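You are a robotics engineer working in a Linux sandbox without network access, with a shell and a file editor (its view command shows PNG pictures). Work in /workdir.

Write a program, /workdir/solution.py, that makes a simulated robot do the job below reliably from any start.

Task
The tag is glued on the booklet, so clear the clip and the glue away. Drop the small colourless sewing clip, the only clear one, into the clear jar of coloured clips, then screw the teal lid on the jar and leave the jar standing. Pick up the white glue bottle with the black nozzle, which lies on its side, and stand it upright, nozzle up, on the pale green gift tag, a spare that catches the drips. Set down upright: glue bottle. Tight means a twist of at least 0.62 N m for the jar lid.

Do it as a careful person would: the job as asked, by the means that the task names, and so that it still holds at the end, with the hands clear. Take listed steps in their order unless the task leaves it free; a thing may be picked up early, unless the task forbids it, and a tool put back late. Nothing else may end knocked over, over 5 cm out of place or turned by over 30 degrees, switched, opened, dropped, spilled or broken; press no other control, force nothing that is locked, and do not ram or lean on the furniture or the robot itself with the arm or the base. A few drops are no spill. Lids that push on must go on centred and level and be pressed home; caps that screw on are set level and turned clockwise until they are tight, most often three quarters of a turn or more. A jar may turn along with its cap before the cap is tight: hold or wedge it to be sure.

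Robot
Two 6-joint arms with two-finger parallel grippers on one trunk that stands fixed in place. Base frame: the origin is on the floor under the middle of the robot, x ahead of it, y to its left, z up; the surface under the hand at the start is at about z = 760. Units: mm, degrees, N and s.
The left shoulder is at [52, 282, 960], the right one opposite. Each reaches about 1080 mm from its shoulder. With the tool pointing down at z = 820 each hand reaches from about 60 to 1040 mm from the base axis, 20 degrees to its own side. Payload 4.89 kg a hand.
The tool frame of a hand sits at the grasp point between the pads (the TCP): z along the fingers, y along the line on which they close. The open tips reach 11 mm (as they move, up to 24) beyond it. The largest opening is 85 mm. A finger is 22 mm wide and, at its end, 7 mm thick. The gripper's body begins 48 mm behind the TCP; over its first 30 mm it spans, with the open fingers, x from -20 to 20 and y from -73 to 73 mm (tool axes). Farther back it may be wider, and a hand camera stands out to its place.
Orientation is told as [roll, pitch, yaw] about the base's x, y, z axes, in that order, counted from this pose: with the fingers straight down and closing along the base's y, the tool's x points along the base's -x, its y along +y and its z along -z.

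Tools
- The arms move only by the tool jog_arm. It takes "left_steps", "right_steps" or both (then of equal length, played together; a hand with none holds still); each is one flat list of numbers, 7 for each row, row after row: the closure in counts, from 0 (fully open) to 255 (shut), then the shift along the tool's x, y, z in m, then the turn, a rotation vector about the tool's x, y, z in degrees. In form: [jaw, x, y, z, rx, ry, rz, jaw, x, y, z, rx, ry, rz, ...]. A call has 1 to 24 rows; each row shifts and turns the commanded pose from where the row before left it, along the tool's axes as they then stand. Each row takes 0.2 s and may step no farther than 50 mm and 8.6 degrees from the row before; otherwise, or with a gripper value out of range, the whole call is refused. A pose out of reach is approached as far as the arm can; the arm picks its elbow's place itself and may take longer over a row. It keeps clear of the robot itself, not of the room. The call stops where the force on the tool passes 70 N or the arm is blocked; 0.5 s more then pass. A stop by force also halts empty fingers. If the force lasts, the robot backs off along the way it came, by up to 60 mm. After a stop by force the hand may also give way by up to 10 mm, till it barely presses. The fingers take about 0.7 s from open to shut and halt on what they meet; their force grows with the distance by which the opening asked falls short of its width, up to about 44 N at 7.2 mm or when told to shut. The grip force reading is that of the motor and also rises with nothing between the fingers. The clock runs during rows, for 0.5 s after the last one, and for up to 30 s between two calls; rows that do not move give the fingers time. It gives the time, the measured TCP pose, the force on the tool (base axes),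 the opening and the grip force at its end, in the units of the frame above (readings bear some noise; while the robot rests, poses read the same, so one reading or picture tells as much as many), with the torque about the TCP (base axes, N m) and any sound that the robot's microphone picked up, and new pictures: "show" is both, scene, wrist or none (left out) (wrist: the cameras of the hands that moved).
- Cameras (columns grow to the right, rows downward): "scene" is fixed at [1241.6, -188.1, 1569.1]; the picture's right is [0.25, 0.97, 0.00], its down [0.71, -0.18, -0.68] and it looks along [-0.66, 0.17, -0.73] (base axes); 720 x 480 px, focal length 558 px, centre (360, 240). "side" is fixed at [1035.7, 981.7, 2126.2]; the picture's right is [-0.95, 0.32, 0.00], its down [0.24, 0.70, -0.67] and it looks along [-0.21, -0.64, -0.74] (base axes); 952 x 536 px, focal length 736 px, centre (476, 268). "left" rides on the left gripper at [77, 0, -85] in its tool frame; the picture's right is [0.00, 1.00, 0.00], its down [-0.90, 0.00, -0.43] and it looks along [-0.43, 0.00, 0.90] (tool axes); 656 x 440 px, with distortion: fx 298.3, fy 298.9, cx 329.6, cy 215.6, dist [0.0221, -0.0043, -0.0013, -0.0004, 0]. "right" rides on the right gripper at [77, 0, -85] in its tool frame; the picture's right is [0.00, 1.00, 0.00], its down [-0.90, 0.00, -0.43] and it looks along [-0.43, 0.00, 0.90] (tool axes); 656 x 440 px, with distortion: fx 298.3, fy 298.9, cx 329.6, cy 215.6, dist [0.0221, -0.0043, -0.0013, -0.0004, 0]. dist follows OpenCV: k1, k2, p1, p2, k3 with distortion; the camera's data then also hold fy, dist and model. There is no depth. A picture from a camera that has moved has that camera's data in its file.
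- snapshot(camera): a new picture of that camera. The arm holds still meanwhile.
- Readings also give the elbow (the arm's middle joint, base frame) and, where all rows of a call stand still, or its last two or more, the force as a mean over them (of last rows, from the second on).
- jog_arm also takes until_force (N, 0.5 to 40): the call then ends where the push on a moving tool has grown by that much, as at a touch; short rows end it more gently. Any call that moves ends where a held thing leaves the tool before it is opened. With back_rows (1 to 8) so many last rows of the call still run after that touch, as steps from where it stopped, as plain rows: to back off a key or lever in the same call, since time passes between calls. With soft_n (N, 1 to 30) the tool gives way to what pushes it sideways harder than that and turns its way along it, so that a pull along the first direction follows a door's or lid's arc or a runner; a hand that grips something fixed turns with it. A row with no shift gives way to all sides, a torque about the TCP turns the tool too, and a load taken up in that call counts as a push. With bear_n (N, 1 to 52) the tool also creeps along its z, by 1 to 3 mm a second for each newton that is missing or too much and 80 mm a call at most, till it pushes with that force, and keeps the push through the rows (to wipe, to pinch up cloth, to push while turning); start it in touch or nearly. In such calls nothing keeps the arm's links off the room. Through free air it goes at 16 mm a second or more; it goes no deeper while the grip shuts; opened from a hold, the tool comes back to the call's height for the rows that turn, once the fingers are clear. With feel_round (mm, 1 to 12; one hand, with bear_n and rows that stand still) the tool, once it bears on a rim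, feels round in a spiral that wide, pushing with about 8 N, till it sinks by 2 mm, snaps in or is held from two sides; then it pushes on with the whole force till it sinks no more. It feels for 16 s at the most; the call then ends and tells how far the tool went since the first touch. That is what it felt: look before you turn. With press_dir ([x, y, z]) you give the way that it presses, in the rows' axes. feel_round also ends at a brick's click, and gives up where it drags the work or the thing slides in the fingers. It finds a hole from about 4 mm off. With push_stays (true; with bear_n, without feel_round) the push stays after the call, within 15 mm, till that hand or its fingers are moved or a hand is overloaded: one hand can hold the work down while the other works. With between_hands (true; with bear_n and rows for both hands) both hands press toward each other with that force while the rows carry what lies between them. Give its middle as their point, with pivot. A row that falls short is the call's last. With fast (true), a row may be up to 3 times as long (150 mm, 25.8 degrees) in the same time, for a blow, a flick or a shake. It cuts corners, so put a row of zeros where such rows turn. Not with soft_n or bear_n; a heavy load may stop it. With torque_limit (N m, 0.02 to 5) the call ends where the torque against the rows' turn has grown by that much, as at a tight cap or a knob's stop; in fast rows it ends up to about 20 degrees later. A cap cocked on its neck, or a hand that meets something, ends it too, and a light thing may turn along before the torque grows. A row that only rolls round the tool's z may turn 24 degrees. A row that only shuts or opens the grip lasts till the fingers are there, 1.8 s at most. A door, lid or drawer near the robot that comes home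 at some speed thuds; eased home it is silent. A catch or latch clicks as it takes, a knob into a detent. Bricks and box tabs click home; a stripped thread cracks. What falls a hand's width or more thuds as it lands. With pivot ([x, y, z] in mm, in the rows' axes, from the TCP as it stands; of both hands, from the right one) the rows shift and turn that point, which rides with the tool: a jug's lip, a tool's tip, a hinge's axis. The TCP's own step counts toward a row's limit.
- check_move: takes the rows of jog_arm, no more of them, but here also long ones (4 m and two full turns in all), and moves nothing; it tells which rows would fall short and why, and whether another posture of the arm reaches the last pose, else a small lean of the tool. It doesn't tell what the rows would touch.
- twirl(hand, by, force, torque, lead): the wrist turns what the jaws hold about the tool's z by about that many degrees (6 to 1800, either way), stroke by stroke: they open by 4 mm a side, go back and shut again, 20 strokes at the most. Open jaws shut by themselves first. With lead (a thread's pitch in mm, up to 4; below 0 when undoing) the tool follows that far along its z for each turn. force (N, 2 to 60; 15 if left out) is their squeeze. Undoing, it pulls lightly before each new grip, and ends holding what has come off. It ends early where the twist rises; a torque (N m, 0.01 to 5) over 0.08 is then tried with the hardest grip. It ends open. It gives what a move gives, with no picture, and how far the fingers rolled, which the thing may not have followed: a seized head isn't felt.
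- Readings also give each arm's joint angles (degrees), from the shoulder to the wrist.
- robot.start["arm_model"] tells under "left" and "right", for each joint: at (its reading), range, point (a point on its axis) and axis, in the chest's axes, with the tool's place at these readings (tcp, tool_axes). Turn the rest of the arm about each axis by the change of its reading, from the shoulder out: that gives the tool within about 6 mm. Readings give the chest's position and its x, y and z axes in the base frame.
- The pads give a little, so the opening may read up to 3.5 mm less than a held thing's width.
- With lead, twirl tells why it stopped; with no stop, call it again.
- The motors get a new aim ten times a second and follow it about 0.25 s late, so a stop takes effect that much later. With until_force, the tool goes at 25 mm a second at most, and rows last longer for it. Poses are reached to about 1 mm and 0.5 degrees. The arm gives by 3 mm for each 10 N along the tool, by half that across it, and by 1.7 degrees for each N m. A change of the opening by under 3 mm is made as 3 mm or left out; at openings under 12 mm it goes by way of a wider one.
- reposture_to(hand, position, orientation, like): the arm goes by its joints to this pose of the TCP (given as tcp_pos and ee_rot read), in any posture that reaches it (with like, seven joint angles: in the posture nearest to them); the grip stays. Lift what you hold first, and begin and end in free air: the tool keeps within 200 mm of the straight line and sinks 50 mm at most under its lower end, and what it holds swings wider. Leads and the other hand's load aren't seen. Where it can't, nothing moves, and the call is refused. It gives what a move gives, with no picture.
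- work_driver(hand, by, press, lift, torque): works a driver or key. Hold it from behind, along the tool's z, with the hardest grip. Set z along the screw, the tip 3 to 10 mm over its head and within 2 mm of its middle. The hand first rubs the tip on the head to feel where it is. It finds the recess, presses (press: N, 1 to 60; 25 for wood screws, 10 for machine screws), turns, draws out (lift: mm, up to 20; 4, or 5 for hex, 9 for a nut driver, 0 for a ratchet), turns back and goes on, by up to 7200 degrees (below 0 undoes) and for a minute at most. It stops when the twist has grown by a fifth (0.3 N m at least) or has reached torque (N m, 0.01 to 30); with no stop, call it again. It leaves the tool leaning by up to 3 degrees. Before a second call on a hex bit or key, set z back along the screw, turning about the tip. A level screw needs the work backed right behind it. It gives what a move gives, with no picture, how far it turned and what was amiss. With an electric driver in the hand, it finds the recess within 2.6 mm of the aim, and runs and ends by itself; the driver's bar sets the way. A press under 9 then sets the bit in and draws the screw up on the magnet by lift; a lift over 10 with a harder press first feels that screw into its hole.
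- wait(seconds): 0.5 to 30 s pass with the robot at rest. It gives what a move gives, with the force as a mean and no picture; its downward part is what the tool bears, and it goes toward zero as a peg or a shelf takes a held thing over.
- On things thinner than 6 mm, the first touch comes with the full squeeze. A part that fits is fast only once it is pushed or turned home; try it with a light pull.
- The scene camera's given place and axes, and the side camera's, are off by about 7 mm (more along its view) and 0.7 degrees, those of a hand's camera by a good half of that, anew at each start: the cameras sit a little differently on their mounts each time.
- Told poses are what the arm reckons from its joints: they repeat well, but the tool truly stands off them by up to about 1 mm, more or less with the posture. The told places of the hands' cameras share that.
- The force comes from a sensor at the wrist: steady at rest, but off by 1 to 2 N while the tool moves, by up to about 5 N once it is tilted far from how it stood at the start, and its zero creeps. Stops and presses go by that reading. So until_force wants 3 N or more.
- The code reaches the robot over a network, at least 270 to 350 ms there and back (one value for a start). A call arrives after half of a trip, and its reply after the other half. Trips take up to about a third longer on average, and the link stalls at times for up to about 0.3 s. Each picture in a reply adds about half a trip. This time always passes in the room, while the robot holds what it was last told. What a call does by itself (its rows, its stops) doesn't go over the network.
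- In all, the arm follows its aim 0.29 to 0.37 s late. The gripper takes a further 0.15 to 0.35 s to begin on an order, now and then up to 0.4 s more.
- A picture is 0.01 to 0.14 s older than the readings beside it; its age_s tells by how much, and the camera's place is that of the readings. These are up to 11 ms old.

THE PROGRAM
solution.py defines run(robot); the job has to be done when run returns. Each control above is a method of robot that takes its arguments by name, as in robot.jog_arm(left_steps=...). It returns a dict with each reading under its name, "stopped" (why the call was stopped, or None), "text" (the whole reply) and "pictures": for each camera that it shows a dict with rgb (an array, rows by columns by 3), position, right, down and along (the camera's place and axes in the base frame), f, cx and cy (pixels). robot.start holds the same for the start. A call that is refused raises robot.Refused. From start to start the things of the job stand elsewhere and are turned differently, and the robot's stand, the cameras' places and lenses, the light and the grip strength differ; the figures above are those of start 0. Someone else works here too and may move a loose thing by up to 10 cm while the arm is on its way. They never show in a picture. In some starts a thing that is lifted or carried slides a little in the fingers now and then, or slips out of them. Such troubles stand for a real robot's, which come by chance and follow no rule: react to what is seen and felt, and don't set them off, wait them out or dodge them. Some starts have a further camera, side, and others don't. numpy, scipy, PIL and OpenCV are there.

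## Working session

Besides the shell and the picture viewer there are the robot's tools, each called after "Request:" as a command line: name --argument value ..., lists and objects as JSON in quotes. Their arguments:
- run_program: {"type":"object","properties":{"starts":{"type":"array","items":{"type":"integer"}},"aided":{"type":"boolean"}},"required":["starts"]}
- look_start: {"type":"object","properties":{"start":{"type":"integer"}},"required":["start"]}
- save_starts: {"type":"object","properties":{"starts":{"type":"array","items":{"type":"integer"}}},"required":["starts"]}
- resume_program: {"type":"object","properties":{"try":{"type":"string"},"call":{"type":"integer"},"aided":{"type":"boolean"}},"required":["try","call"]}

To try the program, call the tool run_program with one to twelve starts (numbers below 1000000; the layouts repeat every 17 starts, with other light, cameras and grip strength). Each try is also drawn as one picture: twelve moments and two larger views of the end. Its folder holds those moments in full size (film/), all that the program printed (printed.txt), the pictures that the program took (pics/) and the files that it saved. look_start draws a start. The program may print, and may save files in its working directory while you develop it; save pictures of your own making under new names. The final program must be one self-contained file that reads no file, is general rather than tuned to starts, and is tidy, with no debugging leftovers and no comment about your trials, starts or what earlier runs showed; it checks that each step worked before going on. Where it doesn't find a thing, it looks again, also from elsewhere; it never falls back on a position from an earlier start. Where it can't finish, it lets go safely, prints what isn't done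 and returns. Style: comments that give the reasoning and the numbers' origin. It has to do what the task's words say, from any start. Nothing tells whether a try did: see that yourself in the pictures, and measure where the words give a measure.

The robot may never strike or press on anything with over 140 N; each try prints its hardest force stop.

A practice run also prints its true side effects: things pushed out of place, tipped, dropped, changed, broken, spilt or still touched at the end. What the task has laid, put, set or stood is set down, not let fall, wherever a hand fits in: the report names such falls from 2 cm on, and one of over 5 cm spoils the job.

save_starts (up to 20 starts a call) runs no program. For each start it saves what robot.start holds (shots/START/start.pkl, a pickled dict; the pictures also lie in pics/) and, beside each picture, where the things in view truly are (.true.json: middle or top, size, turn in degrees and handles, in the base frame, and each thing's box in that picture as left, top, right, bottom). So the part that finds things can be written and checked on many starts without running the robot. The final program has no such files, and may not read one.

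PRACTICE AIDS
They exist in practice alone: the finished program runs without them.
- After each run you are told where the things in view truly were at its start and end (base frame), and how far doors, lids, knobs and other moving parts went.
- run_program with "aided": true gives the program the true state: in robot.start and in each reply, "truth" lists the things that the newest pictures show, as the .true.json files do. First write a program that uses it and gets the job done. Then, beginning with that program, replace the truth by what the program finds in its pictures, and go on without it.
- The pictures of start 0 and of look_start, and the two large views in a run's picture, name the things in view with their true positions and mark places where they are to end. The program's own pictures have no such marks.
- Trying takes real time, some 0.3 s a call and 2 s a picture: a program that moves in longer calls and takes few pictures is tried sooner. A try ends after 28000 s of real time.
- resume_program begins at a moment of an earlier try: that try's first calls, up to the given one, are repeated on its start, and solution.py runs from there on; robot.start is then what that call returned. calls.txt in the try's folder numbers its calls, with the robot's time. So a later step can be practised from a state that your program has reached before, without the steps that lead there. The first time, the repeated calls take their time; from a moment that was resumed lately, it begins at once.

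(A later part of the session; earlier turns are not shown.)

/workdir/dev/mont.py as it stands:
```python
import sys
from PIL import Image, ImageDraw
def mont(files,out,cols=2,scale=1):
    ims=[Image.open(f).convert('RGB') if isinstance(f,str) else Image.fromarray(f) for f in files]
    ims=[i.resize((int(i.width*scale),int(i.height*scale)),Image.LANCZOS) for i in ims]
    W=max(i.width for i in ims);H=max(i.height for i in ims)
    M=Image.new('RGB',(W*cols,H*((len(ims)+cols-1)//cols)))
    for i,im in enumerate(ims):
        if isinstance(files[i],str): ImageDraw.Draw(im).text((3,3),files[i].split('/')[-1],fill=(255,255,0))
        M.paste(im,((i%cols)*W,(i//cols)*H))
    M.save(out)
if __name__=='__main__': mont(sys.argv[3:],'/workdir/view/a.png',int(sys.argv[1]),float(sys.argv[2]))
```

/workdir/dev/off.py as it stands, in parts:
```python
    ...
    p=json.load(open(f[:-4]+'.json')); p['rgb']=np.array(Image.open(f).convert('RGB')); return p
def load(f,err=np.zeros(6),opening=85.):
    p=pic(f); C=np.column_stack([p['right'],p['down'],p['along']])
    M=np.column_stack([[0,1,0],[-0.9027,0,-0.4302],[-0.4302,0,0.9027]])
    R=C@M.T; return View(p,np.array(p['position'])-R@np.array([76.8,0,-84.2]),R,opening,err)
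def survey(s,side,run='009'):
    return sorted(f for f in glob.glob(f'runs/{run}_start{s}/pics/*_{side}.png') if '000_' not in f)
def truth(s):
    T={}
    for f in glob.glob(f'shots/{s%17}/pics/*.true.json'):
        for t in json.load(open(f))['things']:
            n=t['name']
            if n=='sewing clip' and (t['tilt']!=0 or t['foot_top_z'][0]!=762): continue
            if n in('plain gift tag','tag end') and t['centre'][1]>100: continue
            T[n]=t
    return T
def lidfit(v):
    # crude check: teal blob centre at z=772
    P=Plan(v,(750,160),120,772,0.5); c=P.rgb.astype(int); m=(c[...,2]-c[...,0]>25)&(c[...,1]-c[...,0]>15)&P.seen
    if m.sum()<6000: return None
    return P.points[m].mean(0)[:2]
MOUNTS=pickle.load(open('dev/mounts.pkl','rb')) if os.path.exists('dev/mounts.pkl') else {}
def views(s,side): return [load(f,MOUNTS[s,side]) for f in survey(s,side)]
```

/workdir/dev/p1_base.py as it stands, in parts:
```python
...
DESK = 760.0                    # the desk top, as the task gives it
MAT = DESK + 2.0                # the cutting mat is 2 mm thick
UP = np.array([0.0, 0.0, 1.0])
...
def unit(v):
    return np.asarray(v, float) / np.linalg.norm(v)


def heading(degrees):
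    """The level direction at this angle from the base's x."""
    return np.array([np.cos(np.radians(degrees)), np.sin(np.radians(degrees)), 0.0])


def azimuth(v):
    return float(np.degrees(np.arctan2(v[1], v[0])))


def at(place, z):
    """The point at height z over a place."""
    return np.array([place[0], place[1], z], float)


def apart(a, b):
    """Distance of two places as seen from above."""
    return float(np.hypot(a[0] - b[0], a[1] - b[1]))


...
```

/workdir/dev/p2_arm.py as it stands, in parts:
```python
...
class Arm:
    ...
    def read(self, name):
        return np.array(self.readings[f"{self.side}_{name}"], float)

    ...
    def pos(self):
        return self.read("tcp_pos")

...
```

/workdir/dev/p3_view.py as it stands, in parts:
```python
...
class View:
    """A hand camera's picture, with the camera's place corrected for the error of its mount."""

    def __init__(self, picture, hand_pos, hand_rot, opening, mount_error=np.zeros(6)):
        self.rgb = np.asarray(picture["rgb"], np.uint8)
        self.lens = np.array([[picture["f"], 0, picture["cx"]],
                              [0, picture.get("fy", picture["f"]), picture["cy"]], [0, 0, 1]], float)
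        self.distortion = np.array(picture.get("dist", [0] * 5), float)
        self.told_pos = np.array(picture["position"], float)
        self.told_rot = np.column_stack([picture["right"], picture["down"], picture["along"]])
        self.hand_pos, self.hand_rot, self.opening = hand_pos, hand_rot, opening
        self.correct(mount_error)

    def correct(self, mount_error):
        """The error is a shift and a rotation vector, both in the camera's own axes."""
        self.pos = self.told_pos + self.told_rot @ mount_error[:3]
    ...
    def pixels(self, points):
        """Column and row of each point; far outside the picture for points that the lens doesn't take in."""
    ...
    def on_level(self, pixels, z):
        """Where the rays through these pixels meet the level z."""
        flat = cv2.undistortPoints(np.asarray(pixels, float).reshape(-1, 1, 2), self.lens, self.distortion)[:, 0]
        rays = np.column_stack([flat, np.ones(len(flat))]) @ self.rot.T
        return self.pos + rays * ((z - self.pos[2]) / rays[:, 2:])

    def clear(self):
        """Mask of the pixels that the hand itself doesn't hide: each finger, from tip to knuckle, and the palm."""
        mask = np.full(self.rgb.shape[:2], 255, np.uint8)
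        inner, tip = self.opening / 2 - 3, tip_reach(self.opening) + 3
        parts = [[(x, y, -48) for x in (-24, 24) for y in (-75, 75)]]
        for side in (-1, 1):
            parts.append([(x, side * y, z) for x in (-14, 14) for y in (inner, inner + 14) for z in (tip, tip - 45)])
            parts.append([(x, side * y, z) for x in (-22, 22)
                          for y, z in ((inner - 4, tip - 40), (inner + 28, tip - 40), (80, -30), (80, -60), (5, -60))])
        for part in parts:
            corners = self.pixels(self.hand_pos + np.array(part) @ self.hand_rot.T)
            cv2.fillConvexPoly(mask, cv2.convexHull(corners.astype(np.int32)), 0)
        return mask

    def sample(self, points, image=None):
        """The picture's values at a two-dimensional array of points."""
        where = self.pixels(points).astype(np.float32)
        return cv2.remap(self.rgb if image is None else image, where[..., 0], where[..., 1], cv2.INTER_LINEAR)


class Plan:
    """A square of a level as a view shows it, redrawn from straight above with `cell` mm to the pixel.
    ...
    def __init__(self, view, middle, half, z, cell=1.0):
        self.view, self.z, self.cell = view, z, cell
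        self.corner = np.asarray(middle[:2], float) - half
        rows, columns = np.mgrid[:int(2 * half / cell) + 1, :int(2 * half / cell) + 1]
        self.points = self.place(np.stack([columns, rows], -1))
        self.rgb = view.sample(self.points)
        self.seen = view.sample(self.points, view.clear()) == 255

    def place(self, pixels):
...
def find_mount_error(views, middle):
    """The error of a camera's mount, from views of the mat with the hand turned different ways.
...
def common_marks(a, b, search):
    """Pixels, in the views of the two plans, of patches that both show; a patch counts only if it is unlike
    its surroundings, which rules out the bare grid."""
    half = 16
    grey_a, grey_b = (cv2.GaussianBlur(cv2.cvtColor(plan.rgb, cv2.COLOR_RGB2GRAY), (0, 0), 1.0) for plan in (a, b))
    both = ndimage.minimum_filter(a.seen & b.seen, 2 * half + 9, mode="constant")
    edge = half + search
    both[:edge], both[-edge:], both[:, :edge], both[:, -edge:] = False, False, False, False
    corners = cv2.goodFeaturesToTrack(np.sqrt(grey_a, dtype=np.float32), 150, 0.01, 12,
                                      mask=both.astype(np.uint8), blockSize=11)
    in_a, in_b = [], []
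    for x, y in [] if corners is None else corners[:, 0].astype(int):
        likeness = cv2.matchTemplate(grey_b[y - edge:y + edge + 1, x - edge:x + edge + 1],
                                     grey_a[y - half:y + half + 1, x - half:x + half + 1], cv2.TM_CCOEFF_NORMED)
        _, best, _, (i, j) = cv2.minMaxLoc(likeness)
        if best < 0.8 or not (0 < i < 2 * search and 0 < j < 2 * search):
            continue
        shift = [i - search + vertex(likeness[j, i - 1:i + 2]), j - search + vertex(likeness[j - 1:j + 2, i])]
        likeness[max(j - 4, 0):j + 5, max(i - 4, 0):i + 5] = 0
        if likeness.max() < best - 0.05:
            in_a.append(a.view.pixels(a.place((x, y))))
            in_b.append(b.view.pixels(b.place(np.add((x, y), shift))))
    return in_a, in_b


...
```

View /workdir/view/a.png

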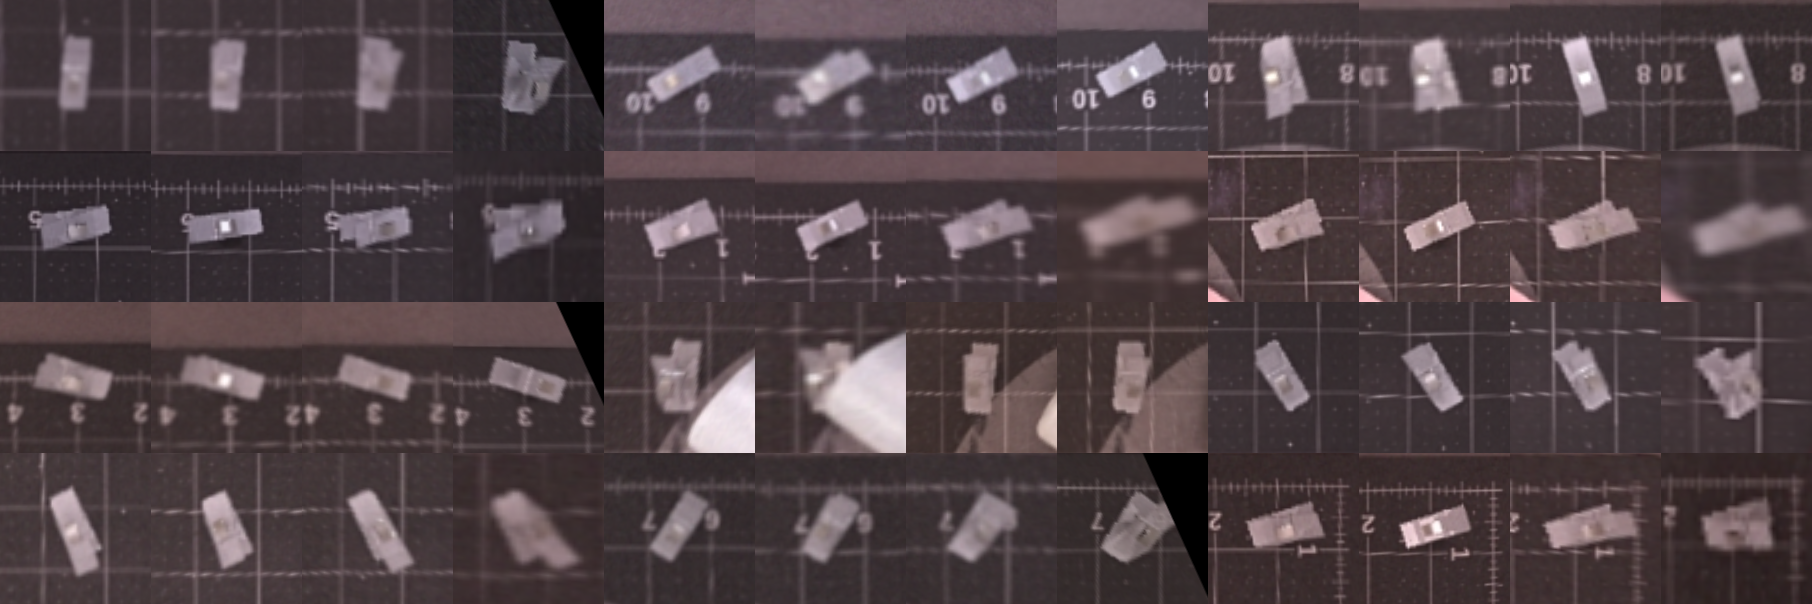

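```bash
cd /workdir && cat > dev/t9.py <<'E'
exec(open('/workdir/dev/off.py').read())
from collections import defaultdict
def lc(c): c=np.log(np.asarray(c,float)+4); return np.array([c[0]-c[1],c[2]-c[1],c[1]])
S=defaultdict(list)
for s in range(12):
    T=truth(s); j=np.array(T['clip jar']['centre']); off=j-(750,30,793)
    for side in('left','right'):
        vs=views(s,side)
        P=Plan(vs[0],(680,200*(1 if side=='left' else -1)),100,760,2); ref=lc(np.median(P.rgb[P.seen],0))
        S['ref'].append(ref)
        for v in vs:
            P=Plan(v,j[:2]+(0,0),75,760,2); d=lc(np.median(P.rgb[P.seen],0)) if P.seen.mean()>0.3 else None
            spots={'tag':(T['plain gift tag']['centre'],10),'lid':(np.add(T['jar lid']['centre'],(0,0,6)),12),'clip':(T['sewing clip']['centre'],3),
             'bottle':(np.add(T['glue bottle']['centre'],(0,0,15))-50*heading(56),6),'cap':(np.add(T['glue bottle']['centre'],(0,0,8))+43*heading(56),3),'mat':(off+(880,200,762),12),'yellow':(off+(860,462,760),10),'pink':(off+(1000,145,763),8),'desk':(j+(-80,0,-33),20),'desk2':(j+(-50,-200,-33),20),'desk3':(j+(-50,300,-33),20),'disc':(off+(975,-80,763),10)}
            for n,(c,h) in spots.items():
                P=Plan(v,c,h,c[2],1)
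                if P.seen.all():
                    q=lc(np.median(P.rgb.reshape(-1,3),0)); S[n].append([q[0]-ref[0],q[1]-ref[1],np.nan if d is None else q[2]-d[2],np.exp(q[2])])
for n,a in S.items():
    a=np.array(a); print(n,len(a),'\n  a',np.nanpercentile(a[:,0],[0,5,50,95,100]),'b',np.nanpercentile(a[:,1],[0,5,50,95,100]),'L',np.nanpercentile(a[:,2],[0,5,50,95,100]),*( [np.percentile(a[:,3],[0,50,100]).round()] if a.shape[1]>3 else []))
E
python3 dev/t9.py
```

```text
Traceback (most recent call last):
  File "/workdir/dev/t9.py", line 13, in <module>
    spots={'tag':(T['plain gift tag']['centre'],10),'lid':(np.add(T['jar lid']['centre'],(0,0,6)),12),'clip':(T['sewing clip']['centre'],3),
                                                                  ~^^^^^^^^^^^
KeyError: 'jar lid'
```

```bash
cd /workdir && python3 - <<'E'
s=open('dev/off.py').read()
s=s.replace("            T[n]=t\n    return T","            T[n]=t\n    if 'jar lid' not in T: T['jar lid']={'centre':list(np.add(T['clip jar']['centre'],(0,130,-27)))}\n    if 'glue bottle' not in T: T['glue bottle']={'centre':list(np.add(T['clip jar']['centre'],(201,-16,-11)))}\n    return T")
open('dev/off.py','w').write(s)
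E
python3 dev/t9.py
```

```text
ref 24 
  a [0.16 0.17 0.23 0.28 0.29] b [-0.02 -0.02  0.02  0.09  0.12] L [4.29 4.36 4.45 4.65 4.66]
lid 62 
  a [-1.15 -1.13 -0.9  -0.58 -0.37] b [0.04 0.07 0.1  0.13 0.14] L [0.04 0.14 0.21 0.27 0.41] [ 78. 104. 142.]
clip 67 
  a [-0.15 -0.14 -0.11 -0.08 -0.08] b [-0.06 -0.03  0.01  0.04  0.05] L [0.26 0.32 0.5  0.71 0.83] [ 99. 137. 198.]
mat 48 
  a [-0.06 -0.05 -0.03 -0.02 -0.01] b [-0.01 -0.01  0.01  0.04  0.05] L [-0.76 -0.75 -0.5  -0.44 -0.43] [34. 50. 61.]
pink 48 
  a [0.02 0.06 0.09 0.11 0.12] b [0.02 0.02 0.04 0.06 0.07] L [0.5  0.55 0.65 0.74 0.77] [129. 162. 197.]
desk 49 
  a [-0.02 -0.02  0.    0.02  0.02] b [-0.02 -0.01  0.    0.03  0.04] L [-0.04 -0.01  0.02  0.07  0.09] [ 71.  85. 106.]
desk2 46 
  a [-0.02 -0.02 -0.    0.02  0.02] b [-0.07 -0.03 -0.    0.01  0.01] L [-0.12 -0.02  0.1   0.16  0.19] [ 71.  90. 116.]
desk3 20 
  a [-0.01 -0.    0.01  0.02  0.04] b [-0.02 -0.02  0.    0.01  0.01] L [-0.28 -0.27 -0.07  0.01  0.01] [ 63.  78. 104.]
bottle 62 
  a [-0.29 -0.22 -0.18 -0.15 -0.15] b [-0.08 -0.05 -0.01  0.02  0.02] L [0.89 0.93 1.   1.05 1.11] [183. 233. 259.]
cap 36 
  a [-0.18 -0.15 -0.07 -0.04 -0.02] b [-0.05 -0.03  0.    0.04  0.04] L [-0.87 -0.82 -0.64 -0.11  0.7 ] [ 33.  44. 218.]
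tag 33 
  a [-0.25 -0.25 -0.24 -0.22 -0.21] b [-0.13 -0.11 -0.09 -0.07 -0.07] L [0.59 0.72 0.93 0.97 1.02] [157. 207. 259.]
disc 50 
  a [-0.06 -0.06 -0.06 -0.04 -0.03] b [-0.04 -0.03 -0.    0.01  0.02] L [0.13 0.15 0.28 0.35 0.39] [ 89. 109. 131.]
yellow 5 
  a [-0.08 -0.08 -0.07 -0.06 -0.06] b [-0.31 -0.31 -0.29 -0.28 -0.28] L [0.61 0.62 0.7  0.73 0.73] [165. 166. 191.]
```

```bash
cd /workdir && cat > dev/t10.py <<'E'
exec(open('/workdir/dev/off.py').read())
ims=[]
for s,side,k in ((0,'right',3),(5,'left',3),(10,'left',3),(3,'right',1),(7,'left',2),(6,'right',3),(1,'left',0),(8,'right',2)):
    T=truth(s); j=np.array(T['glue bottle']['centre']); v=views(s,side)[k]
    a,b=np.mgrid[-45:45:0.25,-100:100:0.25]
    pts=j+b[...,None]*heading(56)+a[...,None]*heading(-34)
    im=v.sample(pts).copy()
    for t in range(-80,81,20): im[:14,int((t+100)*4)]=(255,255,0)
    for t in (-19,0,19): im[int((t+45)*4),:20]=(255,255,0)
    print(s,side,k,(v.pos-j)@np.column_stack([heading(56),heading(-34),UP]))
    ims.append(im)
mont(ims,'view/a.png',2,0.8)
E
python3 dev/t10.py
```

```text
0 right 3 [ -92.36 -142.69  260.23]
5 left 3 [-138.62  -53.35  261.81]
10 left 3 [-164.72  -97.85  271.35]
3 right 1 [-295.6   -43.34  236.79]
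7 left 2 [ 112.59 -214.27  267.26]
6 right 3 [ -50.11 -170.21  266.54]
1 left 0 [ -71.92 -440.27  318.44]
8 right 2 [-237.53   80.3   263.38]
```

View /workdir/view/a.png

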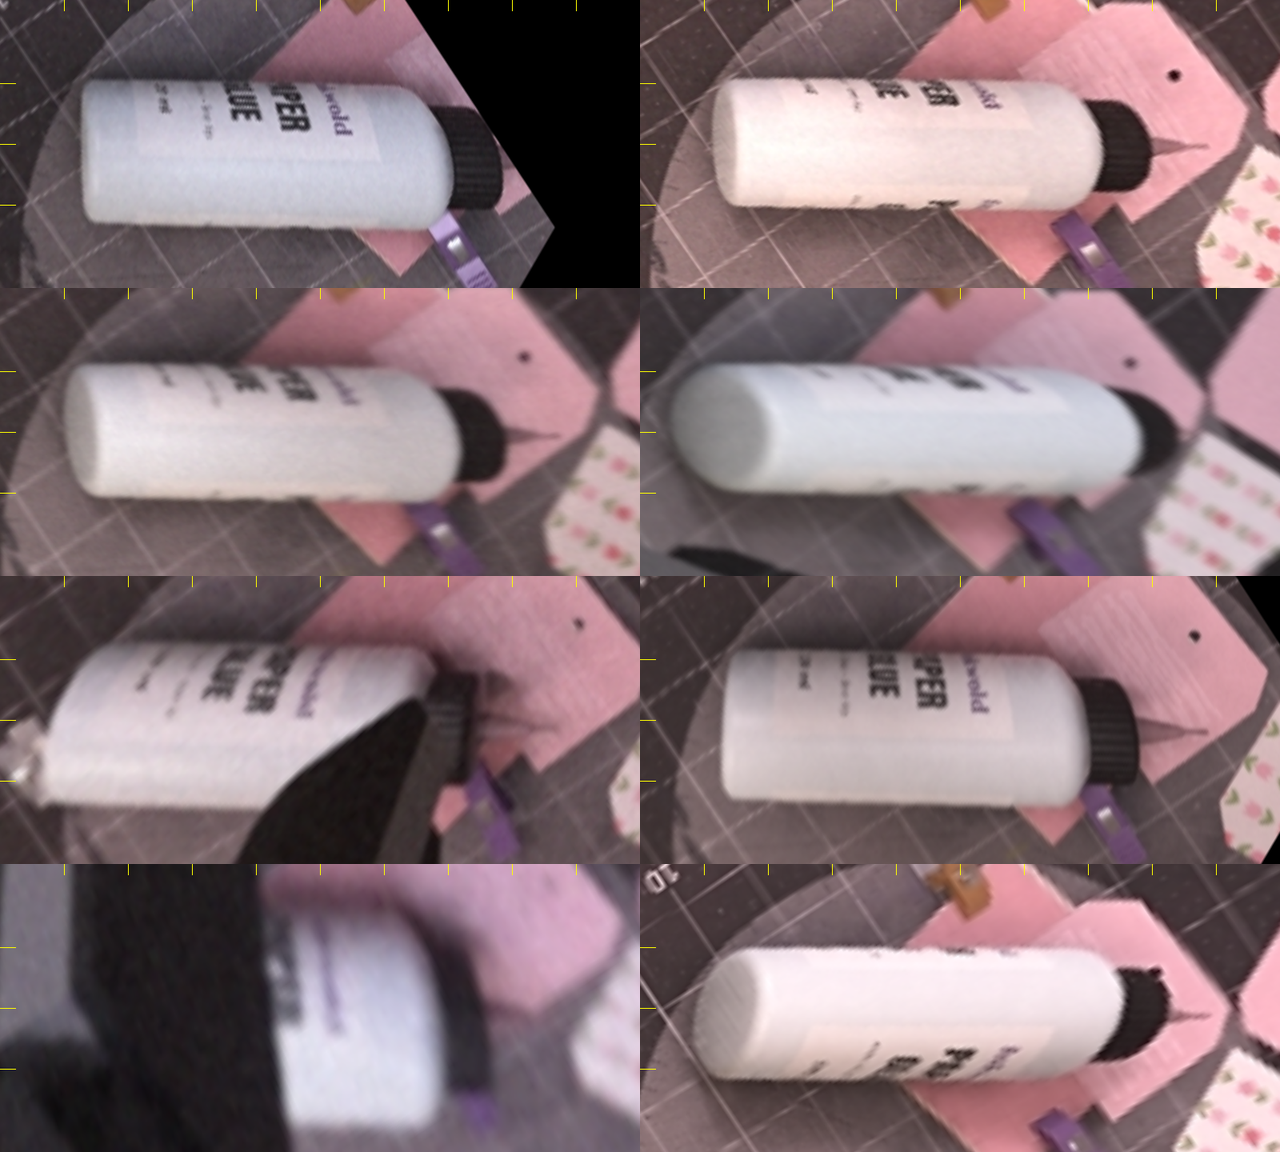

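```bash
cd /workdir && python3 - <<'E'
s=open('dev/p3_view.py').read()
s=s.replace('''    def __init__(self, picture, hand_pos, hand_rot, opening, mount_error=np.zeros(6)):
        self.rgb = np.asarray(picture["rgb"], np.uint8)
''','''    def __init__(self, picture, hand_pos, hand_rot, opening, mount_error, desk_tint):
        # Ratios of the colours don't change with the exposure, and the desk's own take out the colour cast.
        logs = np.log(cv2.GaussianBlur(np.asarray(picture["rgb"], np.float32), (0, 0), 0.7) + 4)
        self.red = logs[..., 0] - logs[..., 1] - np.float32(desk_tint[0])
        self.blue = logs[..., 2] - logs[..., 1] - np.float32(desk_tint[1])
        self.light = np.ascontiguousarray(logs[..., 1])
''')
s=s.replace('''        self.correct(mount_error)

    def correct''','''        self.correct(mount_error)
        self.clear = self.past_the_hand()

    def correct''')
s=s.replace("    def clear(self):","    def past_the_hand(self):").replace("np.full(self.rgb.shape[:2], 255, np.uint8)","np.ones(self.light.shape, np.uint8)")
s=s.replace('''    def sample(self, points, image=None):
        """The picture's values at a two-dimensional array of points."""
        where = self.pixels(points).astype(np.float32)
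        return cv2.remap(self.rgb if image is None else image, where[..., 0], where[..., 1], cv2.INTER_LINEAR)
''','''    def sample(self, points):
        """Red, blue and light at a two-dimensional array of points, and which of them are in sight."""
        where = self.pixels(points).astype(np.float32)
        red, blue, light, clear = (cv2.remap(image, where, None, cv2.INTER_LINEAR)
                                   for image in (self.red, self.blue, self.light, self.clear * 255))
        return red, blue, light, clear == 255
''')
s=s.replace('''        self.rgb = view.sample(self.points)
        self.seen = view.sample(self.points, view.clear()) == 255
''','''        self.red, self.blue, self.light, self.seen = view.sample(self.points)
''')
s=s.replace("(cv2.GaussianBlur(cv2.cvtColor(plan.rgb, cv2.COLOR_RGB2GRAY), (0, 0), 1.0) for plan in (a, b))","(cv2.GaussianBlur(plan.light - 4.5, (0, 0), 0.8) for plan in (a, b))")
s=s.replace("cv2.goodFeaturesToTrack(np.sqrt(grey_a, dtype=np.float32), 150, 0.01, 12,\n                                      mask=both.astype(np.uint8), blockSize=11)","cv2.goodFeaturesToTrack(grey_a, 150, 0.01, 12, mask=both.astype(np.uint8), blockSize=11)")
open('dev/p3_view.py','w').write(s)
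s=open('dev/off.py').read()
s=s.replace("def load(f,err=np.zeros(6),opening=85.):","def load(f,err=np.zeros(6),tint=(0,0),opening=85.):")
s=s.replace("return View(p,np.array(p['position'])-R@np.array([76.8,0,-84.2]),R,opening,err)","v=View(p,np.array(p['position'])-R@np.array([76.8,0,-84.2]),R,opening,err,tint); v.rgb=p['rgb']; v.file=f; return v")
s=s[:s.index('def lidfit')]+'''
MOUNTS=pickle.load(open('dev/mounts.pkl','rb')) if os.path.exists('dev/mounts.pkl') else {}
def views(s,side): return [load(f,*MOUNTS[s,side]) for f in survey(s,side)]
def rgbat(v,pts):
    return cv2.remap(v.rgb,v.pixels(pts).astype(np.float32),None,cv2.INTER_LINEAR)
'''
open('dev/off.py','w').write(s)
E
cat > dev/p4_find.py <<'E'
# ---------------------------------------------------------------------------------------------
# The things
#
# Sizes and colours were measured in the hand cameras' pictures. `red` and `blue` are the logs of
# R/G and B/G, less the desk's: white is (-0.18, 0), the pale green tag (-0.24, -0.09), the teal lid
# (-0.9, 0.1), the clear clip (-0.11, 0), pink paper (0.09, 0.04), the yellow tag (-0.07, -0.29).
# `light` is the log of G; against the desk the mat is -0.5, the clip 0.5 and white 1.0.

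WORK_MIDDLE, WORK_HALF = (800.0, 0.0), 480.0        # the part of the desk that the hands can reach
CLIP_LENGTH, CLIP_WIDTH = 27.0, 10.0
JAR_RADIUS, JAR_HEIGHT = 29.0, 66.0
JAR_GLINTS = [(46.5, 28.5, 90), (54.2, 21.8, 180)]  # height, radius, and arc either side of the camera
LID_RADIUS, LID_HEIGHT = 26.0, 12.0
LID_PROFILE = [(0.0, LID_RADIUS), (LID_HEIGHT - 1.5, LID_RADIUS), (LID_HEIGHT, LID_RADIUS - 1.5)]
BOTTLE_RADIUS, BOTTLE_LENGTH = 19.0, 148.0
BODY_PROFILE = [(0.0, 17.0), (2.5, BOTTLE_RADIUS), (100.0, BOTTLE_RADIUS), (106.0, 17.0), (110.0, 13.0)]
CAP_MIDDLE = 119.0                                  # from the bottle's base


def disc(diameter):
    return cv2.getStructuringElement(cv2.MORPH_ELLIPSE, (int(diameter) | 1,) * 2)


def opened(image, diameter):
    """The image without its bright features narrower than the diameter."""
    return cv2.morphologyEx(image.astype(np.uint8 if image.dtype == bool else np.float32), cv2.MORPH_OPEN, disc(diameter))


def blobs(mask, least, most=np.inf):
    """The connected parts of a mask with an area within these bounds, holes filled."""
    outlines, _ = cv2.findContours(mask.astype(np.uint8), cv2.RETR_EXTERNAL, cv2.CHAIN_APPROX_NONE)
    for outline in outlines:
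        if least <= cv2.contourArea(outline) <= most:
            yield cv2.drawContours(np.zeros(mask.shape, np.uint8), [outline], -1, 1, -1), outline[:, 0]


def box_of(plan, outline):
    """Middle, length, width and azimuth of the smallest rectangle round an outline in a plan."""
    corners = plan.place(cv2.boxPoints(cv2.minAreaRect(outline)))
    short, long = sorted((corners[1] - corners[0], corners[2] - corners[1]), key=np.linalg.norm)
    return corners.mean(0), np.linalg.norm(long) + plan.cell, np.linalg.norm(short) + plan.cell, azimuth(long)


def lathed(profile, foot, axis):
    """Points on a round body, given as (height, radius) pairs."""
    across = unit(np.cross(axis, [0.3, 0.5, 0.8] if abs(axis[2]) < 0.4 else [1.0, 0.0, 0.0]))
    angles = np.radians(np.arange(0, 360, 10))[:, None]
    ring = np.cos(angles) * across + np.sin(angles) * np.cross(axis, across)
    return np.vstack([foot + height * axis + radius * ring for height, radius in profile])


def fit_outline(view, outline, body, guess, leeway):
    """Places a convex body so that its silhouette runs along an outline in the picture.

    body(values) gives its points; leeway is how far each value is expected to lie from the guess.
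    Returns the values and the share of the silhouette's visible edge that the outline bears out.
    """
    free = cv2.erode(view.clear, disc(7), borderValue=0)
    edge = outline[free[outline[:, 1], outline[:, 0]] > 0].astype(float)
    if len(edge) < 30:
        return guess, 0.0

    def hull_of(values):
        points = view.pixels(body(values))
        return points[cv2.convexHull(points.astype(np.float32), returnPoints=False)[:, 0]]

    def misses(values):
        hull = hull_of(values)
        sides = np.roll(hull, -1, 0) - hull
        normals = sides[:, ::-1] * (1, -1) / np.maximum(np.linalg.norm(sides, axis=1), 1e-9)[:, None]
        outside = (edge @ normals.T - np.sum(hull * normals, 1)).max(1) + 0.5       # an outline's pixels lie inside
        return np.r_[outside, (values - guess) / leeway]

    values = guess = np.asarray(guess, float)
    for tolerance in (8.0, 1.5):
        values = least_squares(misses, values, loss="cauchy", f_scale=tolerance, max_nfev=40).x
    drawn = cv2.polylines(np.zeros_like(free), [np.round(hull_of(values)).astype(np.int32)], True, 1) & free
    far_from_edge = np.ones_like(free)
    far_from_edge[outline[:, 1], outline[:, 0]] = 0
    distances = cv2.distanceTransform(far_from_edge, cv2.DIST_L2, 3)[drawn > 0]
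    allowed = max(2.0, 1.5 * view.lens[0, 0] / np.linalg.norm(body(values).mean(0) - view.pos))     # 1.5 mm
    return values, float(np.mean(distances <= allowed)) if len(distances) >= 30 else 0.0


def in_sight(view, points):
    """The share of these points that the view shows."""
    return float(view.sample(points[None])[3].mean())


def teal(view):
    return (view.red < -0.3) & (view.blue > -0.05) & (view.blue < 0.25) & (view.clear > 0)


def find_lid(view, foot=DESK):
    """The middle of the lid's lower edge, if it lies level at that height, or None."""
    found = []
    for _, outline in blobs(opened(teal(view), 3), 250):
        guess = view.on_level(outline, foot + LID_HEIGHT / 2)
        if not 40 < np.ptp(guess[:, :2], axis=0).max() < 85:
            continue
        place, share = fit_outline(view, outline, lambda v: lathed(LID_PROFILE, at(v, foot), UP),
                                   guess.mean(0)[:2], 20.0)
        if share > 0.7 and in_sight(view, lathed(LID_PROFILE, at(place, foot), UP)) > 0.7:
            found.append((share, at(place, foot)))
    return max(found, key=lambda item: item[0])[1] if found else None


def glint_strength(view, middles):
    """For each trial place of the jar, how well the two thin bright rings show that its glass makes where
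    it bends: round the shoulder, on the camera's side only, and round the foot of the neck."""
    total, count = 0.0, 0
    facing = azimuth(view.pos - middles.mean(0))
    for height, radius, arc in JAR_GLINTS:
        ring = np.array([heading(facing + angle) for angle in range(-arc, arc, 5)])
        samples = [view.sample(middles[:, None] + height * UP + r * ring) for r in (radius - 2, radius, radius + 2)]
        inside, on, outside = (sample[2] for sample in samples)
        seen = samples[0][3] & samples[2][3]
        total = total + np.sum(np.clip(on - np.maximum(inside, outside), -0.05, 0.15) * seen, 1)
        count += len(ring)
    return total / count


def jar_near(view, place, reach):
    """The best place for the jar within reach of a place, and how strongly its rings show there."""
    for half, step in ((reach, 1.0), (1.0, 0.2)):
        steps = np.arange(-half, half + step / 2, step)
        middles = place + np.array([(x, y, 0.0) for x in steps for y in steps])
        strengths = glint_strength(view, middles)
        place = middles[np.argmax(strengths)]
    return place, float(strengths.max())


def find_jar(view):
    """The middle of the open jar's foot, or None: a small patch of strong reds with the rings round it."""
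    plan = Plan(view, WORK_MIDDLE, WORK_HALF, DESK + 14, 2.0)
    reds = cv2.morphologyEx(((plan.red > 0.3) & plan.seen).astype(np.uint8), cv2.MORPH_CLOSE, disc(7))
    found = []
    for _, outline in blobs(reds, 25, 500):
        place, strength = jar_near(view, at(box_of(plan, outline)[0], DESK), 16)
        if strength > 0.015:
            found.append((strength, place))
    return max(found, key=lambda item: item[0])[1] if found else None


def find_clips(view, middle=WORK_MIDDLE, half=WORK_HALF):
    """What might be the clear clip, the likeliest first, as (misfit, place, azimuth of its length).

    It shows as a solid colourless bar, lighter than all round it. Thinner things, like the mat's lines and
    figures, are taken out first, and so are wider ones.
    """
    plan = Plan(view, middle, half, MAT + 4, 1.0 if half > 150 else 0.5)
    solid = opened(plan.light, 5 / plan.cell)
    lighter = solid - opened(solid, 21 / plan.cell)
    found = []
    for level in (0.15, 0.3, 0.5, 0.7):         # from a clip on the desk to one on the black mat
        for blob, outline in blobs((lighter > level) & plan.seen, 130 / plan.cell ** 2, 600 / plan.cell ** 2):
            place, length, width, direction = box_of(plan, outline)
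            inside = blob > 0
            around = (cv2.dilate(blob, disc(10 / plan.cell)) > 0) & (cv2.dilate(blob, disc(4 / plan.cell)) == 0)
            red, blue = plan.red[inside], plan.blue[inside]
            colourless = np.mean((np.abs(red + 0.11) < 0.09) & (np.abs(blue) < 0.08))
            contrast = np.median(plan.light[inside]) - plan.light[around]
            if colourless < 0.8 or not plan.seen[around].all() or np.mean(contrast > 0.15) < 0.6:
                continue
            # The jaw stands up to 12 mm high, so the clip looks longer or wider when seen at a slant.
            slant = (place - view.pos)[:2] / (view.pos[2] - MAT)
            extra_length, extra_width = (7 * abs(slant @ heading(direction + a)[:2]) for a in (0, 90))
            fill = inside.sum() * plan.cell ** 2 / (length * width)
            misfit = np.linalg.norm([(length - CLIP_LENGTH - extra_length) / (3 + extra_length / 2),
                                     (width - CLIP_WIDTH - extra_width) / (2 + extra_width / 2),
                                     (fill - 0.88) / 0.1, (np.median(red) + 0.11) / 0.04, np.median(blue) / 0.05])
            if misfit < 3.5:
                found.append((float(misfit), place, direction))
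    found.sort(key=lambda item: item[0])
    return [item for i, item in enumerate(found) if all(apart(item[1], other[1]) > 12 for other in found[:i])]


def find_tag(view):
    """The middle of the pale green tag, 63 by 55 mm, or None."""
    plan = Plan(view, WORK_MIDDLE, WORK_HALF, DESK, 1.5)
    # An overexposed tag comes out white, so its size counts too and the greenest is taken.
    pale = (plan.red < -0.14) & (plan.blue > -0.19) & (plan.blue < 0.05) & plan.seen
    found = []
    for blob, outline in blobs(opened(pale, 5), 2500 / plan.cell ** 2, 4000 / plan.cell ** 2):
        place, length, width, _ = box_of(plan, outline)
        green = -np.median(plan.blue[blob > 0])
        burnt_out = np.median(plan.light[blob > 0]) > np.log(250)
        whole = plan.seen[cv2.dilate(blob, disc(5)) > 0].all()
        if whole and abs(length - 64) < 6 and abs(width - 56) < 6 and (green > 0.045 or burnt_out):
            found.append((green, place))
    return max(found, key=lambda item: item[0])[1] if found else None


def white_outlines(view):
    """Outlines of the large white things. The label's letters may notch them, which the fit bears."""
    white = (view.red < -0.09) & (view.red > -0.4) & (view.blue > -0.07) & (view.blue < 0.12) & (view.clear > 0)
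    if white.sum() < 500:
        return []
    white &= view.light > np.percentile(view.light[white], 95) - 0.6
    white = cv2.morphologyEx(white.astype(np.uint8), cv2.MORPH_CLOSE, disc(3))
    return [outline for _, outline in blobs(opened(white, 7), 700)]


def has_cap(view, base, axis):
    """Whether something black shows where the cap of a bottle in this pose would be."""
    facing = unit(np.cross(axis, np.cross(view.pos - base, axis)))
    spots = np.array([[base + along * axis + radius * facing for along in (middle - 3, middle, middle + 3)]
                      for middle, radius in ((CAP_MIDDLE, 14.0), (12.0, BOTTLE_RADIUS))])
    _, _, light, seen = view.sample(spots)
    return bool(seen[0].all() and np.median(light[0]) < (np.median(light[1]) if seen[1].all() else 5.3) - 1.1)


def find_lying_bottle(view, floor=MAT):
    """The middle of the base and the direction of the nozzle, or None."""
    z, found = floor + BOTTLE_RADIUS, []
    for outline in white_outlines(view):
        flat = view.on_level(outline, z)[:, :2]
        middle = (flat.min(0) + flat.max(0)) / 2
        length = np.linalg.svd(flat - flat.mean(0), full_matrices=False)[2][0]
        if not 85 < np.ptp(flat @ length) < 190:
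            continue
        for direction in (azimuth(length), azimuth(-length)):
            (x, y, angle), share = fit_outline(
                view, outline, lambda v: lathed(BODY_PROFILE, at(v, z) - 55 * heading(v[2]), heading(v[2])),
                [*middle, direction], 20.0)
            base, axis = at((x, y), z) - 55 * heading(angle), heading(angle)
            if share > 0.6 and has_cap(view, base, axis) and in_sight(view, lathed(BODY_PROFILE[:1], base, axis)) > 0.7:
                found.append((share, base, axis))
    return max(found, key=lambda item: item[0])[1:] if found else None


E
cat > dev/t5.py <<'E'
exec(open('/workdir/dev/off.py').read())
E_={}
for s in range(12):
    for side in('left','right'):
        vs=[load(f) for f in survey(s,side)]
        e=find_mount_error(vs,(880,0))
        P=Plan(vs[0],(680,200*(1 if side=='left' else -1)),100,760,2); tint=(np.median(P.red[P.seen]),np.median(P.blue[P.seen]))
        E_[s,side]=(e,tint)
        old=MOUNTS[s,side]; print((e-(old[0] if isinstance(old,tuple) else old))[:3],end=' ')
pickle.dump(E_,open('dev/mounts.pkl','wb'))
E
python3 dev/t5.py
cat > dev/t11.py <<'E'
exec(open('/workdir/dev/off.py').read())
f=lambda d:'     -     ' if d is None else '%5.1f %5.1f'%tuple(d[:2])
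tm=np.zeros(5)
for s in range(12):
    T=truth(s); g=lambda n:np.array(T[n]['centre'])
    tag=g('plain gift tag')+(g('tag end')-g('plain gift tag'))/3 if 'tag end' in T else g('plain gift tag')
    rows={k:[] for k in('lid','jar','clip','tag','bottle')}
    for side in('left','right'):
        for v in views(s,side):
            t=[time.time()]
            r=find_lid(v); rows['lid'].append(f(None if r is None else r-g('jar lid')));t.append(time.time())
            r=find_jar(v); rows['jar'].append(f(None if r is None else r-g('clip jar')));t.append(time.time())
            r=find_clips(v); rows['clip'].append(('%d:%.1f '%(len(r),r[0][0])+'%4.0f'%apart(r[0][1],g('sewing clip'))).ljust(11) if r else f(None));t.append(time.time())
            r=find_tag(v); rows['tag'].append(f(None if r is None else r-tag));t.append(time.time())
            r=find_lying_bottle(v); rows['bottle'].append(f(None) if r is None else '%3.0f %3.0f %3.0f'%(*(r[0]+74*r[1]-g('glue bottle'))[:2],azimuth(r[1])));t.append(time.time())
            tm+=np.diff(t)
    for k,r in rows.items(): print(k,s,'|'.join(r))
print(tm/96)
E
python3 dev/t11.py | sort -s -k1,1
```

```text
[ 0.   -0.1   0.17] [ 0.03 -0.03  0.21] [ 0.01 -0.04 -0.29] [-0.   -0.03  0.09] [-0.01 -0.09  0.24] [-0.12 -0.16  0.19] [ 0.05  0.04 -0.24] [-0.13 -0.57 -0.17] [ 0.03 -0.14  0.03] [-0.13 -0.17  0.07] [ 0.05  0.12 -0.14] [0.21 0.   0.09] [-0.04 -0.11  0.15] [-0.03 -0.18  0.16] [-0.    0.05  0.17] [-0.07 -0.06 -0.26] [-0.01  0.14  0.11] [-0.07 -0.08 -0.04] [ 0.01 -0.28 -0.1 ] [ 0.1  -0.23  0.27] [ 0.1  0.1 -0.4] [-0.03  0.   -0.14] [ 0.04  0.01 -0.17] [ 0.02 -0.14 -0.17] [0.01 0.05 0.2  0.03 0.06]
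bottle 0      -     |     -     |     -     |  1  -1  54|     -     |     -     |     -     |  3  -3  55
bottle 1      -     |     -     |     -     |     -     |     -     |     -     |     -     | -1  -3  55
bottle 2      -     |     -     |     -     |  0  -2  55|     -     |     -     |     -     |  0  -2  55
bottle 3      -     |     -     |     -     |  0   0  54|     -     |     -     |     -     |     -     
bottle 4      -     |     -     |     -     |  2  -1  55|     -     |     -     |     -     | -0  -2  55
bottle 5      -     |  2  -3  54|  1  -2  55|  1   0  55|     -     |  2   3  56|  1   5  56|     -     
bottle 6      -     |     -     |     -     |     -     |     -     |     -     |     -     |  3  -3  55
bottle 7      -     |     -     |     -     |  1  -1  55|     -     |     -     |     -     |  2  -3  55
bottle 8      -     |     -     |  2  -4  54|  0  -1  55|     -     |  4   1  56|  2   2  56|  3  -2  55
bottle 9      -     |     -     |     -     |  1  -1  55|     -     |     -     |     -     |  2  -3  55
bottle 10      -     |     -     |     -     |  0  -1  55|     -     |     -     |     -     |     -     
bottle 11      -     |     -     |     -     |  1  -1  55|     -     |     -     |     -     | -0  -2  55
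clip 0 1:1.0    4 |2:0.8    2 |7:0.7    1 |1:1.2    1 |2:2.5  222 |2:2.9  298 |3:2.7    2 |1:3.3  233 
clip 1      -     |2:1.0    2 |5:1.4    1 |1:0.6    0 |1:3.2  139 |2:1.4    3 |3:1.0    3 |2:0.4    2 
clip 2 1:3.1  151 |3:1.3    1 |1:0.8    1 |2:0.9    0 |4:3.0  136 |5:1.6    0 |4:2.0    1 |4:1.0    1 
clip 3 3:1.7  144 |3:1.4    1 |4:1.6    1 |1:1.3    2 |     -     |2:2.3  316 |4:2.8   72 |2:2.3  315 
clip 4 2:1.3    1 |2:0.8    1 |1:1.1    1 |2:1.3    1 |3:3.2  303 |5:2.9  302 |4:2.0    3 |2:2.7  300 
clip 5 3:1.7  111 |3:0.8    2 |4:0.7    2 |2:1.4    2 |3:2.6  292 |5:2.7  253 |8:2.3    3 |4:2.1  280 
clip 6 2:3.3  246 |5:0.9    1 |6:0.9    0 |1:0.7    1 |1:3.0  273 |3:1.2    2 |3:1.5    2 |3:2.7  170 
clip 7      -     |2:1.8    2 |2:3.2   43 |1:3.1  212 |4:1.3    3 |3:1.7    1 |2:1.5    1 |2:0.9    0 
clip 8 2:1.7    3 |4:0.9    1 |3:0.7    0 |2:1.3    2 |2:2.8  361 |3:3.1  266 |2:2.7    5 |1:3.0  262 
clip 9 1:1.7    2 |3:1.0    1 |4:0.7    0 |2:1.0    1 |4:3.0  246 |6:2.4  338 |5:2.5  153 |3:2.8  244 
clip 10 1:1.0    3 |1:0.7    1 |2:0.8    1 |1:2.0    1 |     -     |2:3.2  227 |3:2.4    2 |1:3.3  185 
clip 11 2:1.9    1 |3:1.1    1 |5:0.9    1 |2:1.4    2 |4:3.0  318 |4:2.3  403 |4:2.7   80 |1:2.6  316 
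jar 0      -     |  0.1  -0.4| -0.4  -1.0| -0.2  -0.4|  2.2  -0.4|  2.4  -0.2|  1.6  -0.0|  1.8  -1.2
jar 1      -     |  0.8  -0.1|  0.2  -0.7|  0.2  -0.4| -1.0   0.6| -1.6   0.4| -2.2   0.9| -1.4  -0.7
jar 2      -     | -0.1  -0.7| -0.6  -1.2| -0.8  -0.8| -0.8   1.0| -1.2   1.2| -2.0   1.8| -1.1   0.1
jar 3   0.4   0.0| -0.2   0.6| -0.7  -0.1| -0.2   0.2| -1.0   0.8|     -     | -2.0   1.3|     -     
jar 4      -     |  0.0  -0.8| -0.4  -1.4|  0.0  -0.4| -1.2   0.0| -1.4   0.2| -2.2   0.1| -1.6  -0.8
jar 5   0.4   0.4|     -     | -1.1   0.0| -0.8   1.0|  1.2   1.6|     -     |     -     |     -     
jar 6   0.9  -1.1|  0.6  -1.2| -0.1  -1.3|  0.1   0.1|     -     |  1.5   1.3|  1.0   1.6|  1.5   0.9
jar 7      -     |  0.6  -0.6|  0.0  -1.3|  0.2  -0.6|  1.8  -0.5|  1.6  -0.6|  1.6  -0.3|  1.9  -1.3
jar 8   0.5  -0.8|     -     |     -     |  0.1  -0.2|  2.8   0.6|     -     |     -     |  1.9  -0.1
jar 9   0.7  -0.5|  0.3  -0.5| -0.2  -1.0|  0.0  -0.6| -0.1  -0.5| -0.6   0.0| -1.4   0.0| -0.8  -1.1
jar 10      -     |  0.2  -0.2| -0.2  -0.8| -0.1  -0.3|  0.6   2.2|     -     | -0.1   3.0|     -     
jar 11      -     | -0.1   0.0| -0.7  -0.8| -0.4  -0.2| -1.0   0.3| -1.8   0.8| -2.8   1.0| -1.8  -0.6
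lid 0   0.8  -0.2|  0.6   0.0| -0.1  -0.7|  0.0   0.7|  2.1  -0.7|     -     |  2.3  -0.2|     -     
lid 1   1.2  -0.1|  1.3  -0.3|  0.5  -1.1|  0.5   0.6| -1.1   1.0|     -     |     -     |     -     
lid 2  -0.3  -0.6|  0.2  -0.5| -0.6  -1.3| -0.6   0.3| -0.8   1.3|     -     | -2.0   3.3|     -     
lid 3   0.1   0.2|     -     |     -     | -0.4   1.1| -1.4   1.6|     -     |     -     |     -     
lid 4   0.5   0.1|  0.1   0.3| -0.8  -0.6| -0.4   0.7| -1.6  -0.3|     -     | -2.0   0.2|     -     
lid 5   0.0   1.2|     -     | -0.5   0.5| -1.4   2.0|     -     |     -     | -1.2   4.1|     -     
lid 6   0.8  -0.3|     -     |  0.1  -1.3|  0.1   0.3|  2.2   1.6|     -     |  1.0   2.1|     -     
lid 7   0.7  -0.6|  0.9  -0.5|  0.0  -1.2|  0.0   0.1|  1.5  -1.0|     -     |     -     |     -     
lid 8   0.4  -0.3|     -     |  0.2  -0.9| -0.5   0.3|  2.4   0.2|     -     |     -     |     -     
lid 9   0.3  -0.5|  0.6  -0.6| -0.3  -1.5| -0.3   0.3| -0.4  -0.7|     -     | -1.5   0.2|     -     
lid 10   0.3  -0.4|  0.6  -0.7|  0.3  -1.2|  0.1   0.3|     -     |     -     |     -     |     -     
lid 11  -0.0   0.1|  0.0   0.0| -0.9  -0.8| -0.4   0.7| -1.4   0.5|     -     |     -     |     -     
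tag 0      -     |     -     |     -     |     -     |  2.4  -0.6|     -     |  2.6  -0.2|     -     
tag 1   1.5   0.6|     -     |     -     |     -     | -1.7   0.0|     -     | -2.8   0.3| -2.1  -1.0
tag 2      -     |     -     |     -     |     -     | -1.6   0.2|     -     |     -     | -1.8  -0.0
tag 3      -     |     -     |     -     |     -     | -1.4  -0.2|     -     |     -     |     -     
tag 4      -     |     -     |     -     |     -     | -0.7   0.0|     -     |     -     | -1.0  -0.5
tag 5      -     |     -     |     -     |     -     |  1.1  -0.1|     -     |     -     |     -     
tag 6   0.6  -0.4|     -     |     -     |  0.5  -0.4|  1.6   1.4|     -     |  0.9   1.1|  1.1   1.1
tag 7      -     |     -     |     -     |     -     |  1.8  -0.6|     -     |     -     |     -     
tag 8      -     |     -     |     -     |     -     |  2.3  -0.6|     -     |     -     |     -     
tag 9   0.3  -0.5|     -     |     -     | -0.0  -0.4| -0.8  -1.2|     -     | -1.4  -1.1| -1.7  -1.0
tag 10   0.4  -0.4|     -     |     -     |  0.3  -0.2|  0.2   1.0|     -     |     -     | -0.1   0.8
tag 11      -     |     -     |     -     |     -     | -1.9  -0.4|     -     |     -     |     -     
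```

```bash
cd /workdir && cat > dev/t12.py <<'E'
exec(open('/workdir/dev/off.py').read())
for s in (0,2,8,10):
    for side,sg in(('left',1),('right',-1)):
        o=[]
        for v,(p,yaw) in zip(views(s,side),(((620,200,1020),0),((830,160,930),0),((840,150,960),-90),((780,60,960),90))):
            o.append(v.hand_pos-np.array([p[0],sg*p[1],p[2]]))
        print(s,side,*np.round(o,1))
E
python3 dev/t12.py
```

```text
0 left [ 0.4 -0.4 -0.1] [1.  0.  0.8] [-0.1  0.8  1.3] [ 0.3 -0.3  0.9]
0 right [0.8 0.7 0.1] [2.1 0.6 0.4] [ 1.  -0.6  0.1] [1.4 0.8 1.2]
2 left [-0.4  0.3 -0.2] [0.1 1.7 0.7] [-0.1  0.5 -0.9] [-0.5 -0.2 -0.8]
2 right [-2.3  0.4 -0.1] [-1.9  1.3 -0.2] [-2.3  0.1  0.3] [-1.4  0.8  0.3]
8 left [ 0.1  0.4 -0.5] [ 0.7 -0.6  1.2] [-0.1  0.7 -0.2] [ 0.3 -0.3 -0.4]
8 right [ 1.4  0.1 -0.3] [ 2.2 -0.2  0.1] [0.9 0.3 0.1] [2.4 0.5 0.5]
10 left [ 0.8  0.2 -1.5] [ 0.9 -0.  -0.5] [-0.2 -0.2 -0.9] [-0.8  0.9 -1. ]
10 right [ 0.6  0.7 -0.2] [0.5 1.  1.3] [ 1.1  1.  -0.5] [ 0.9  0.9 -0.3]
```

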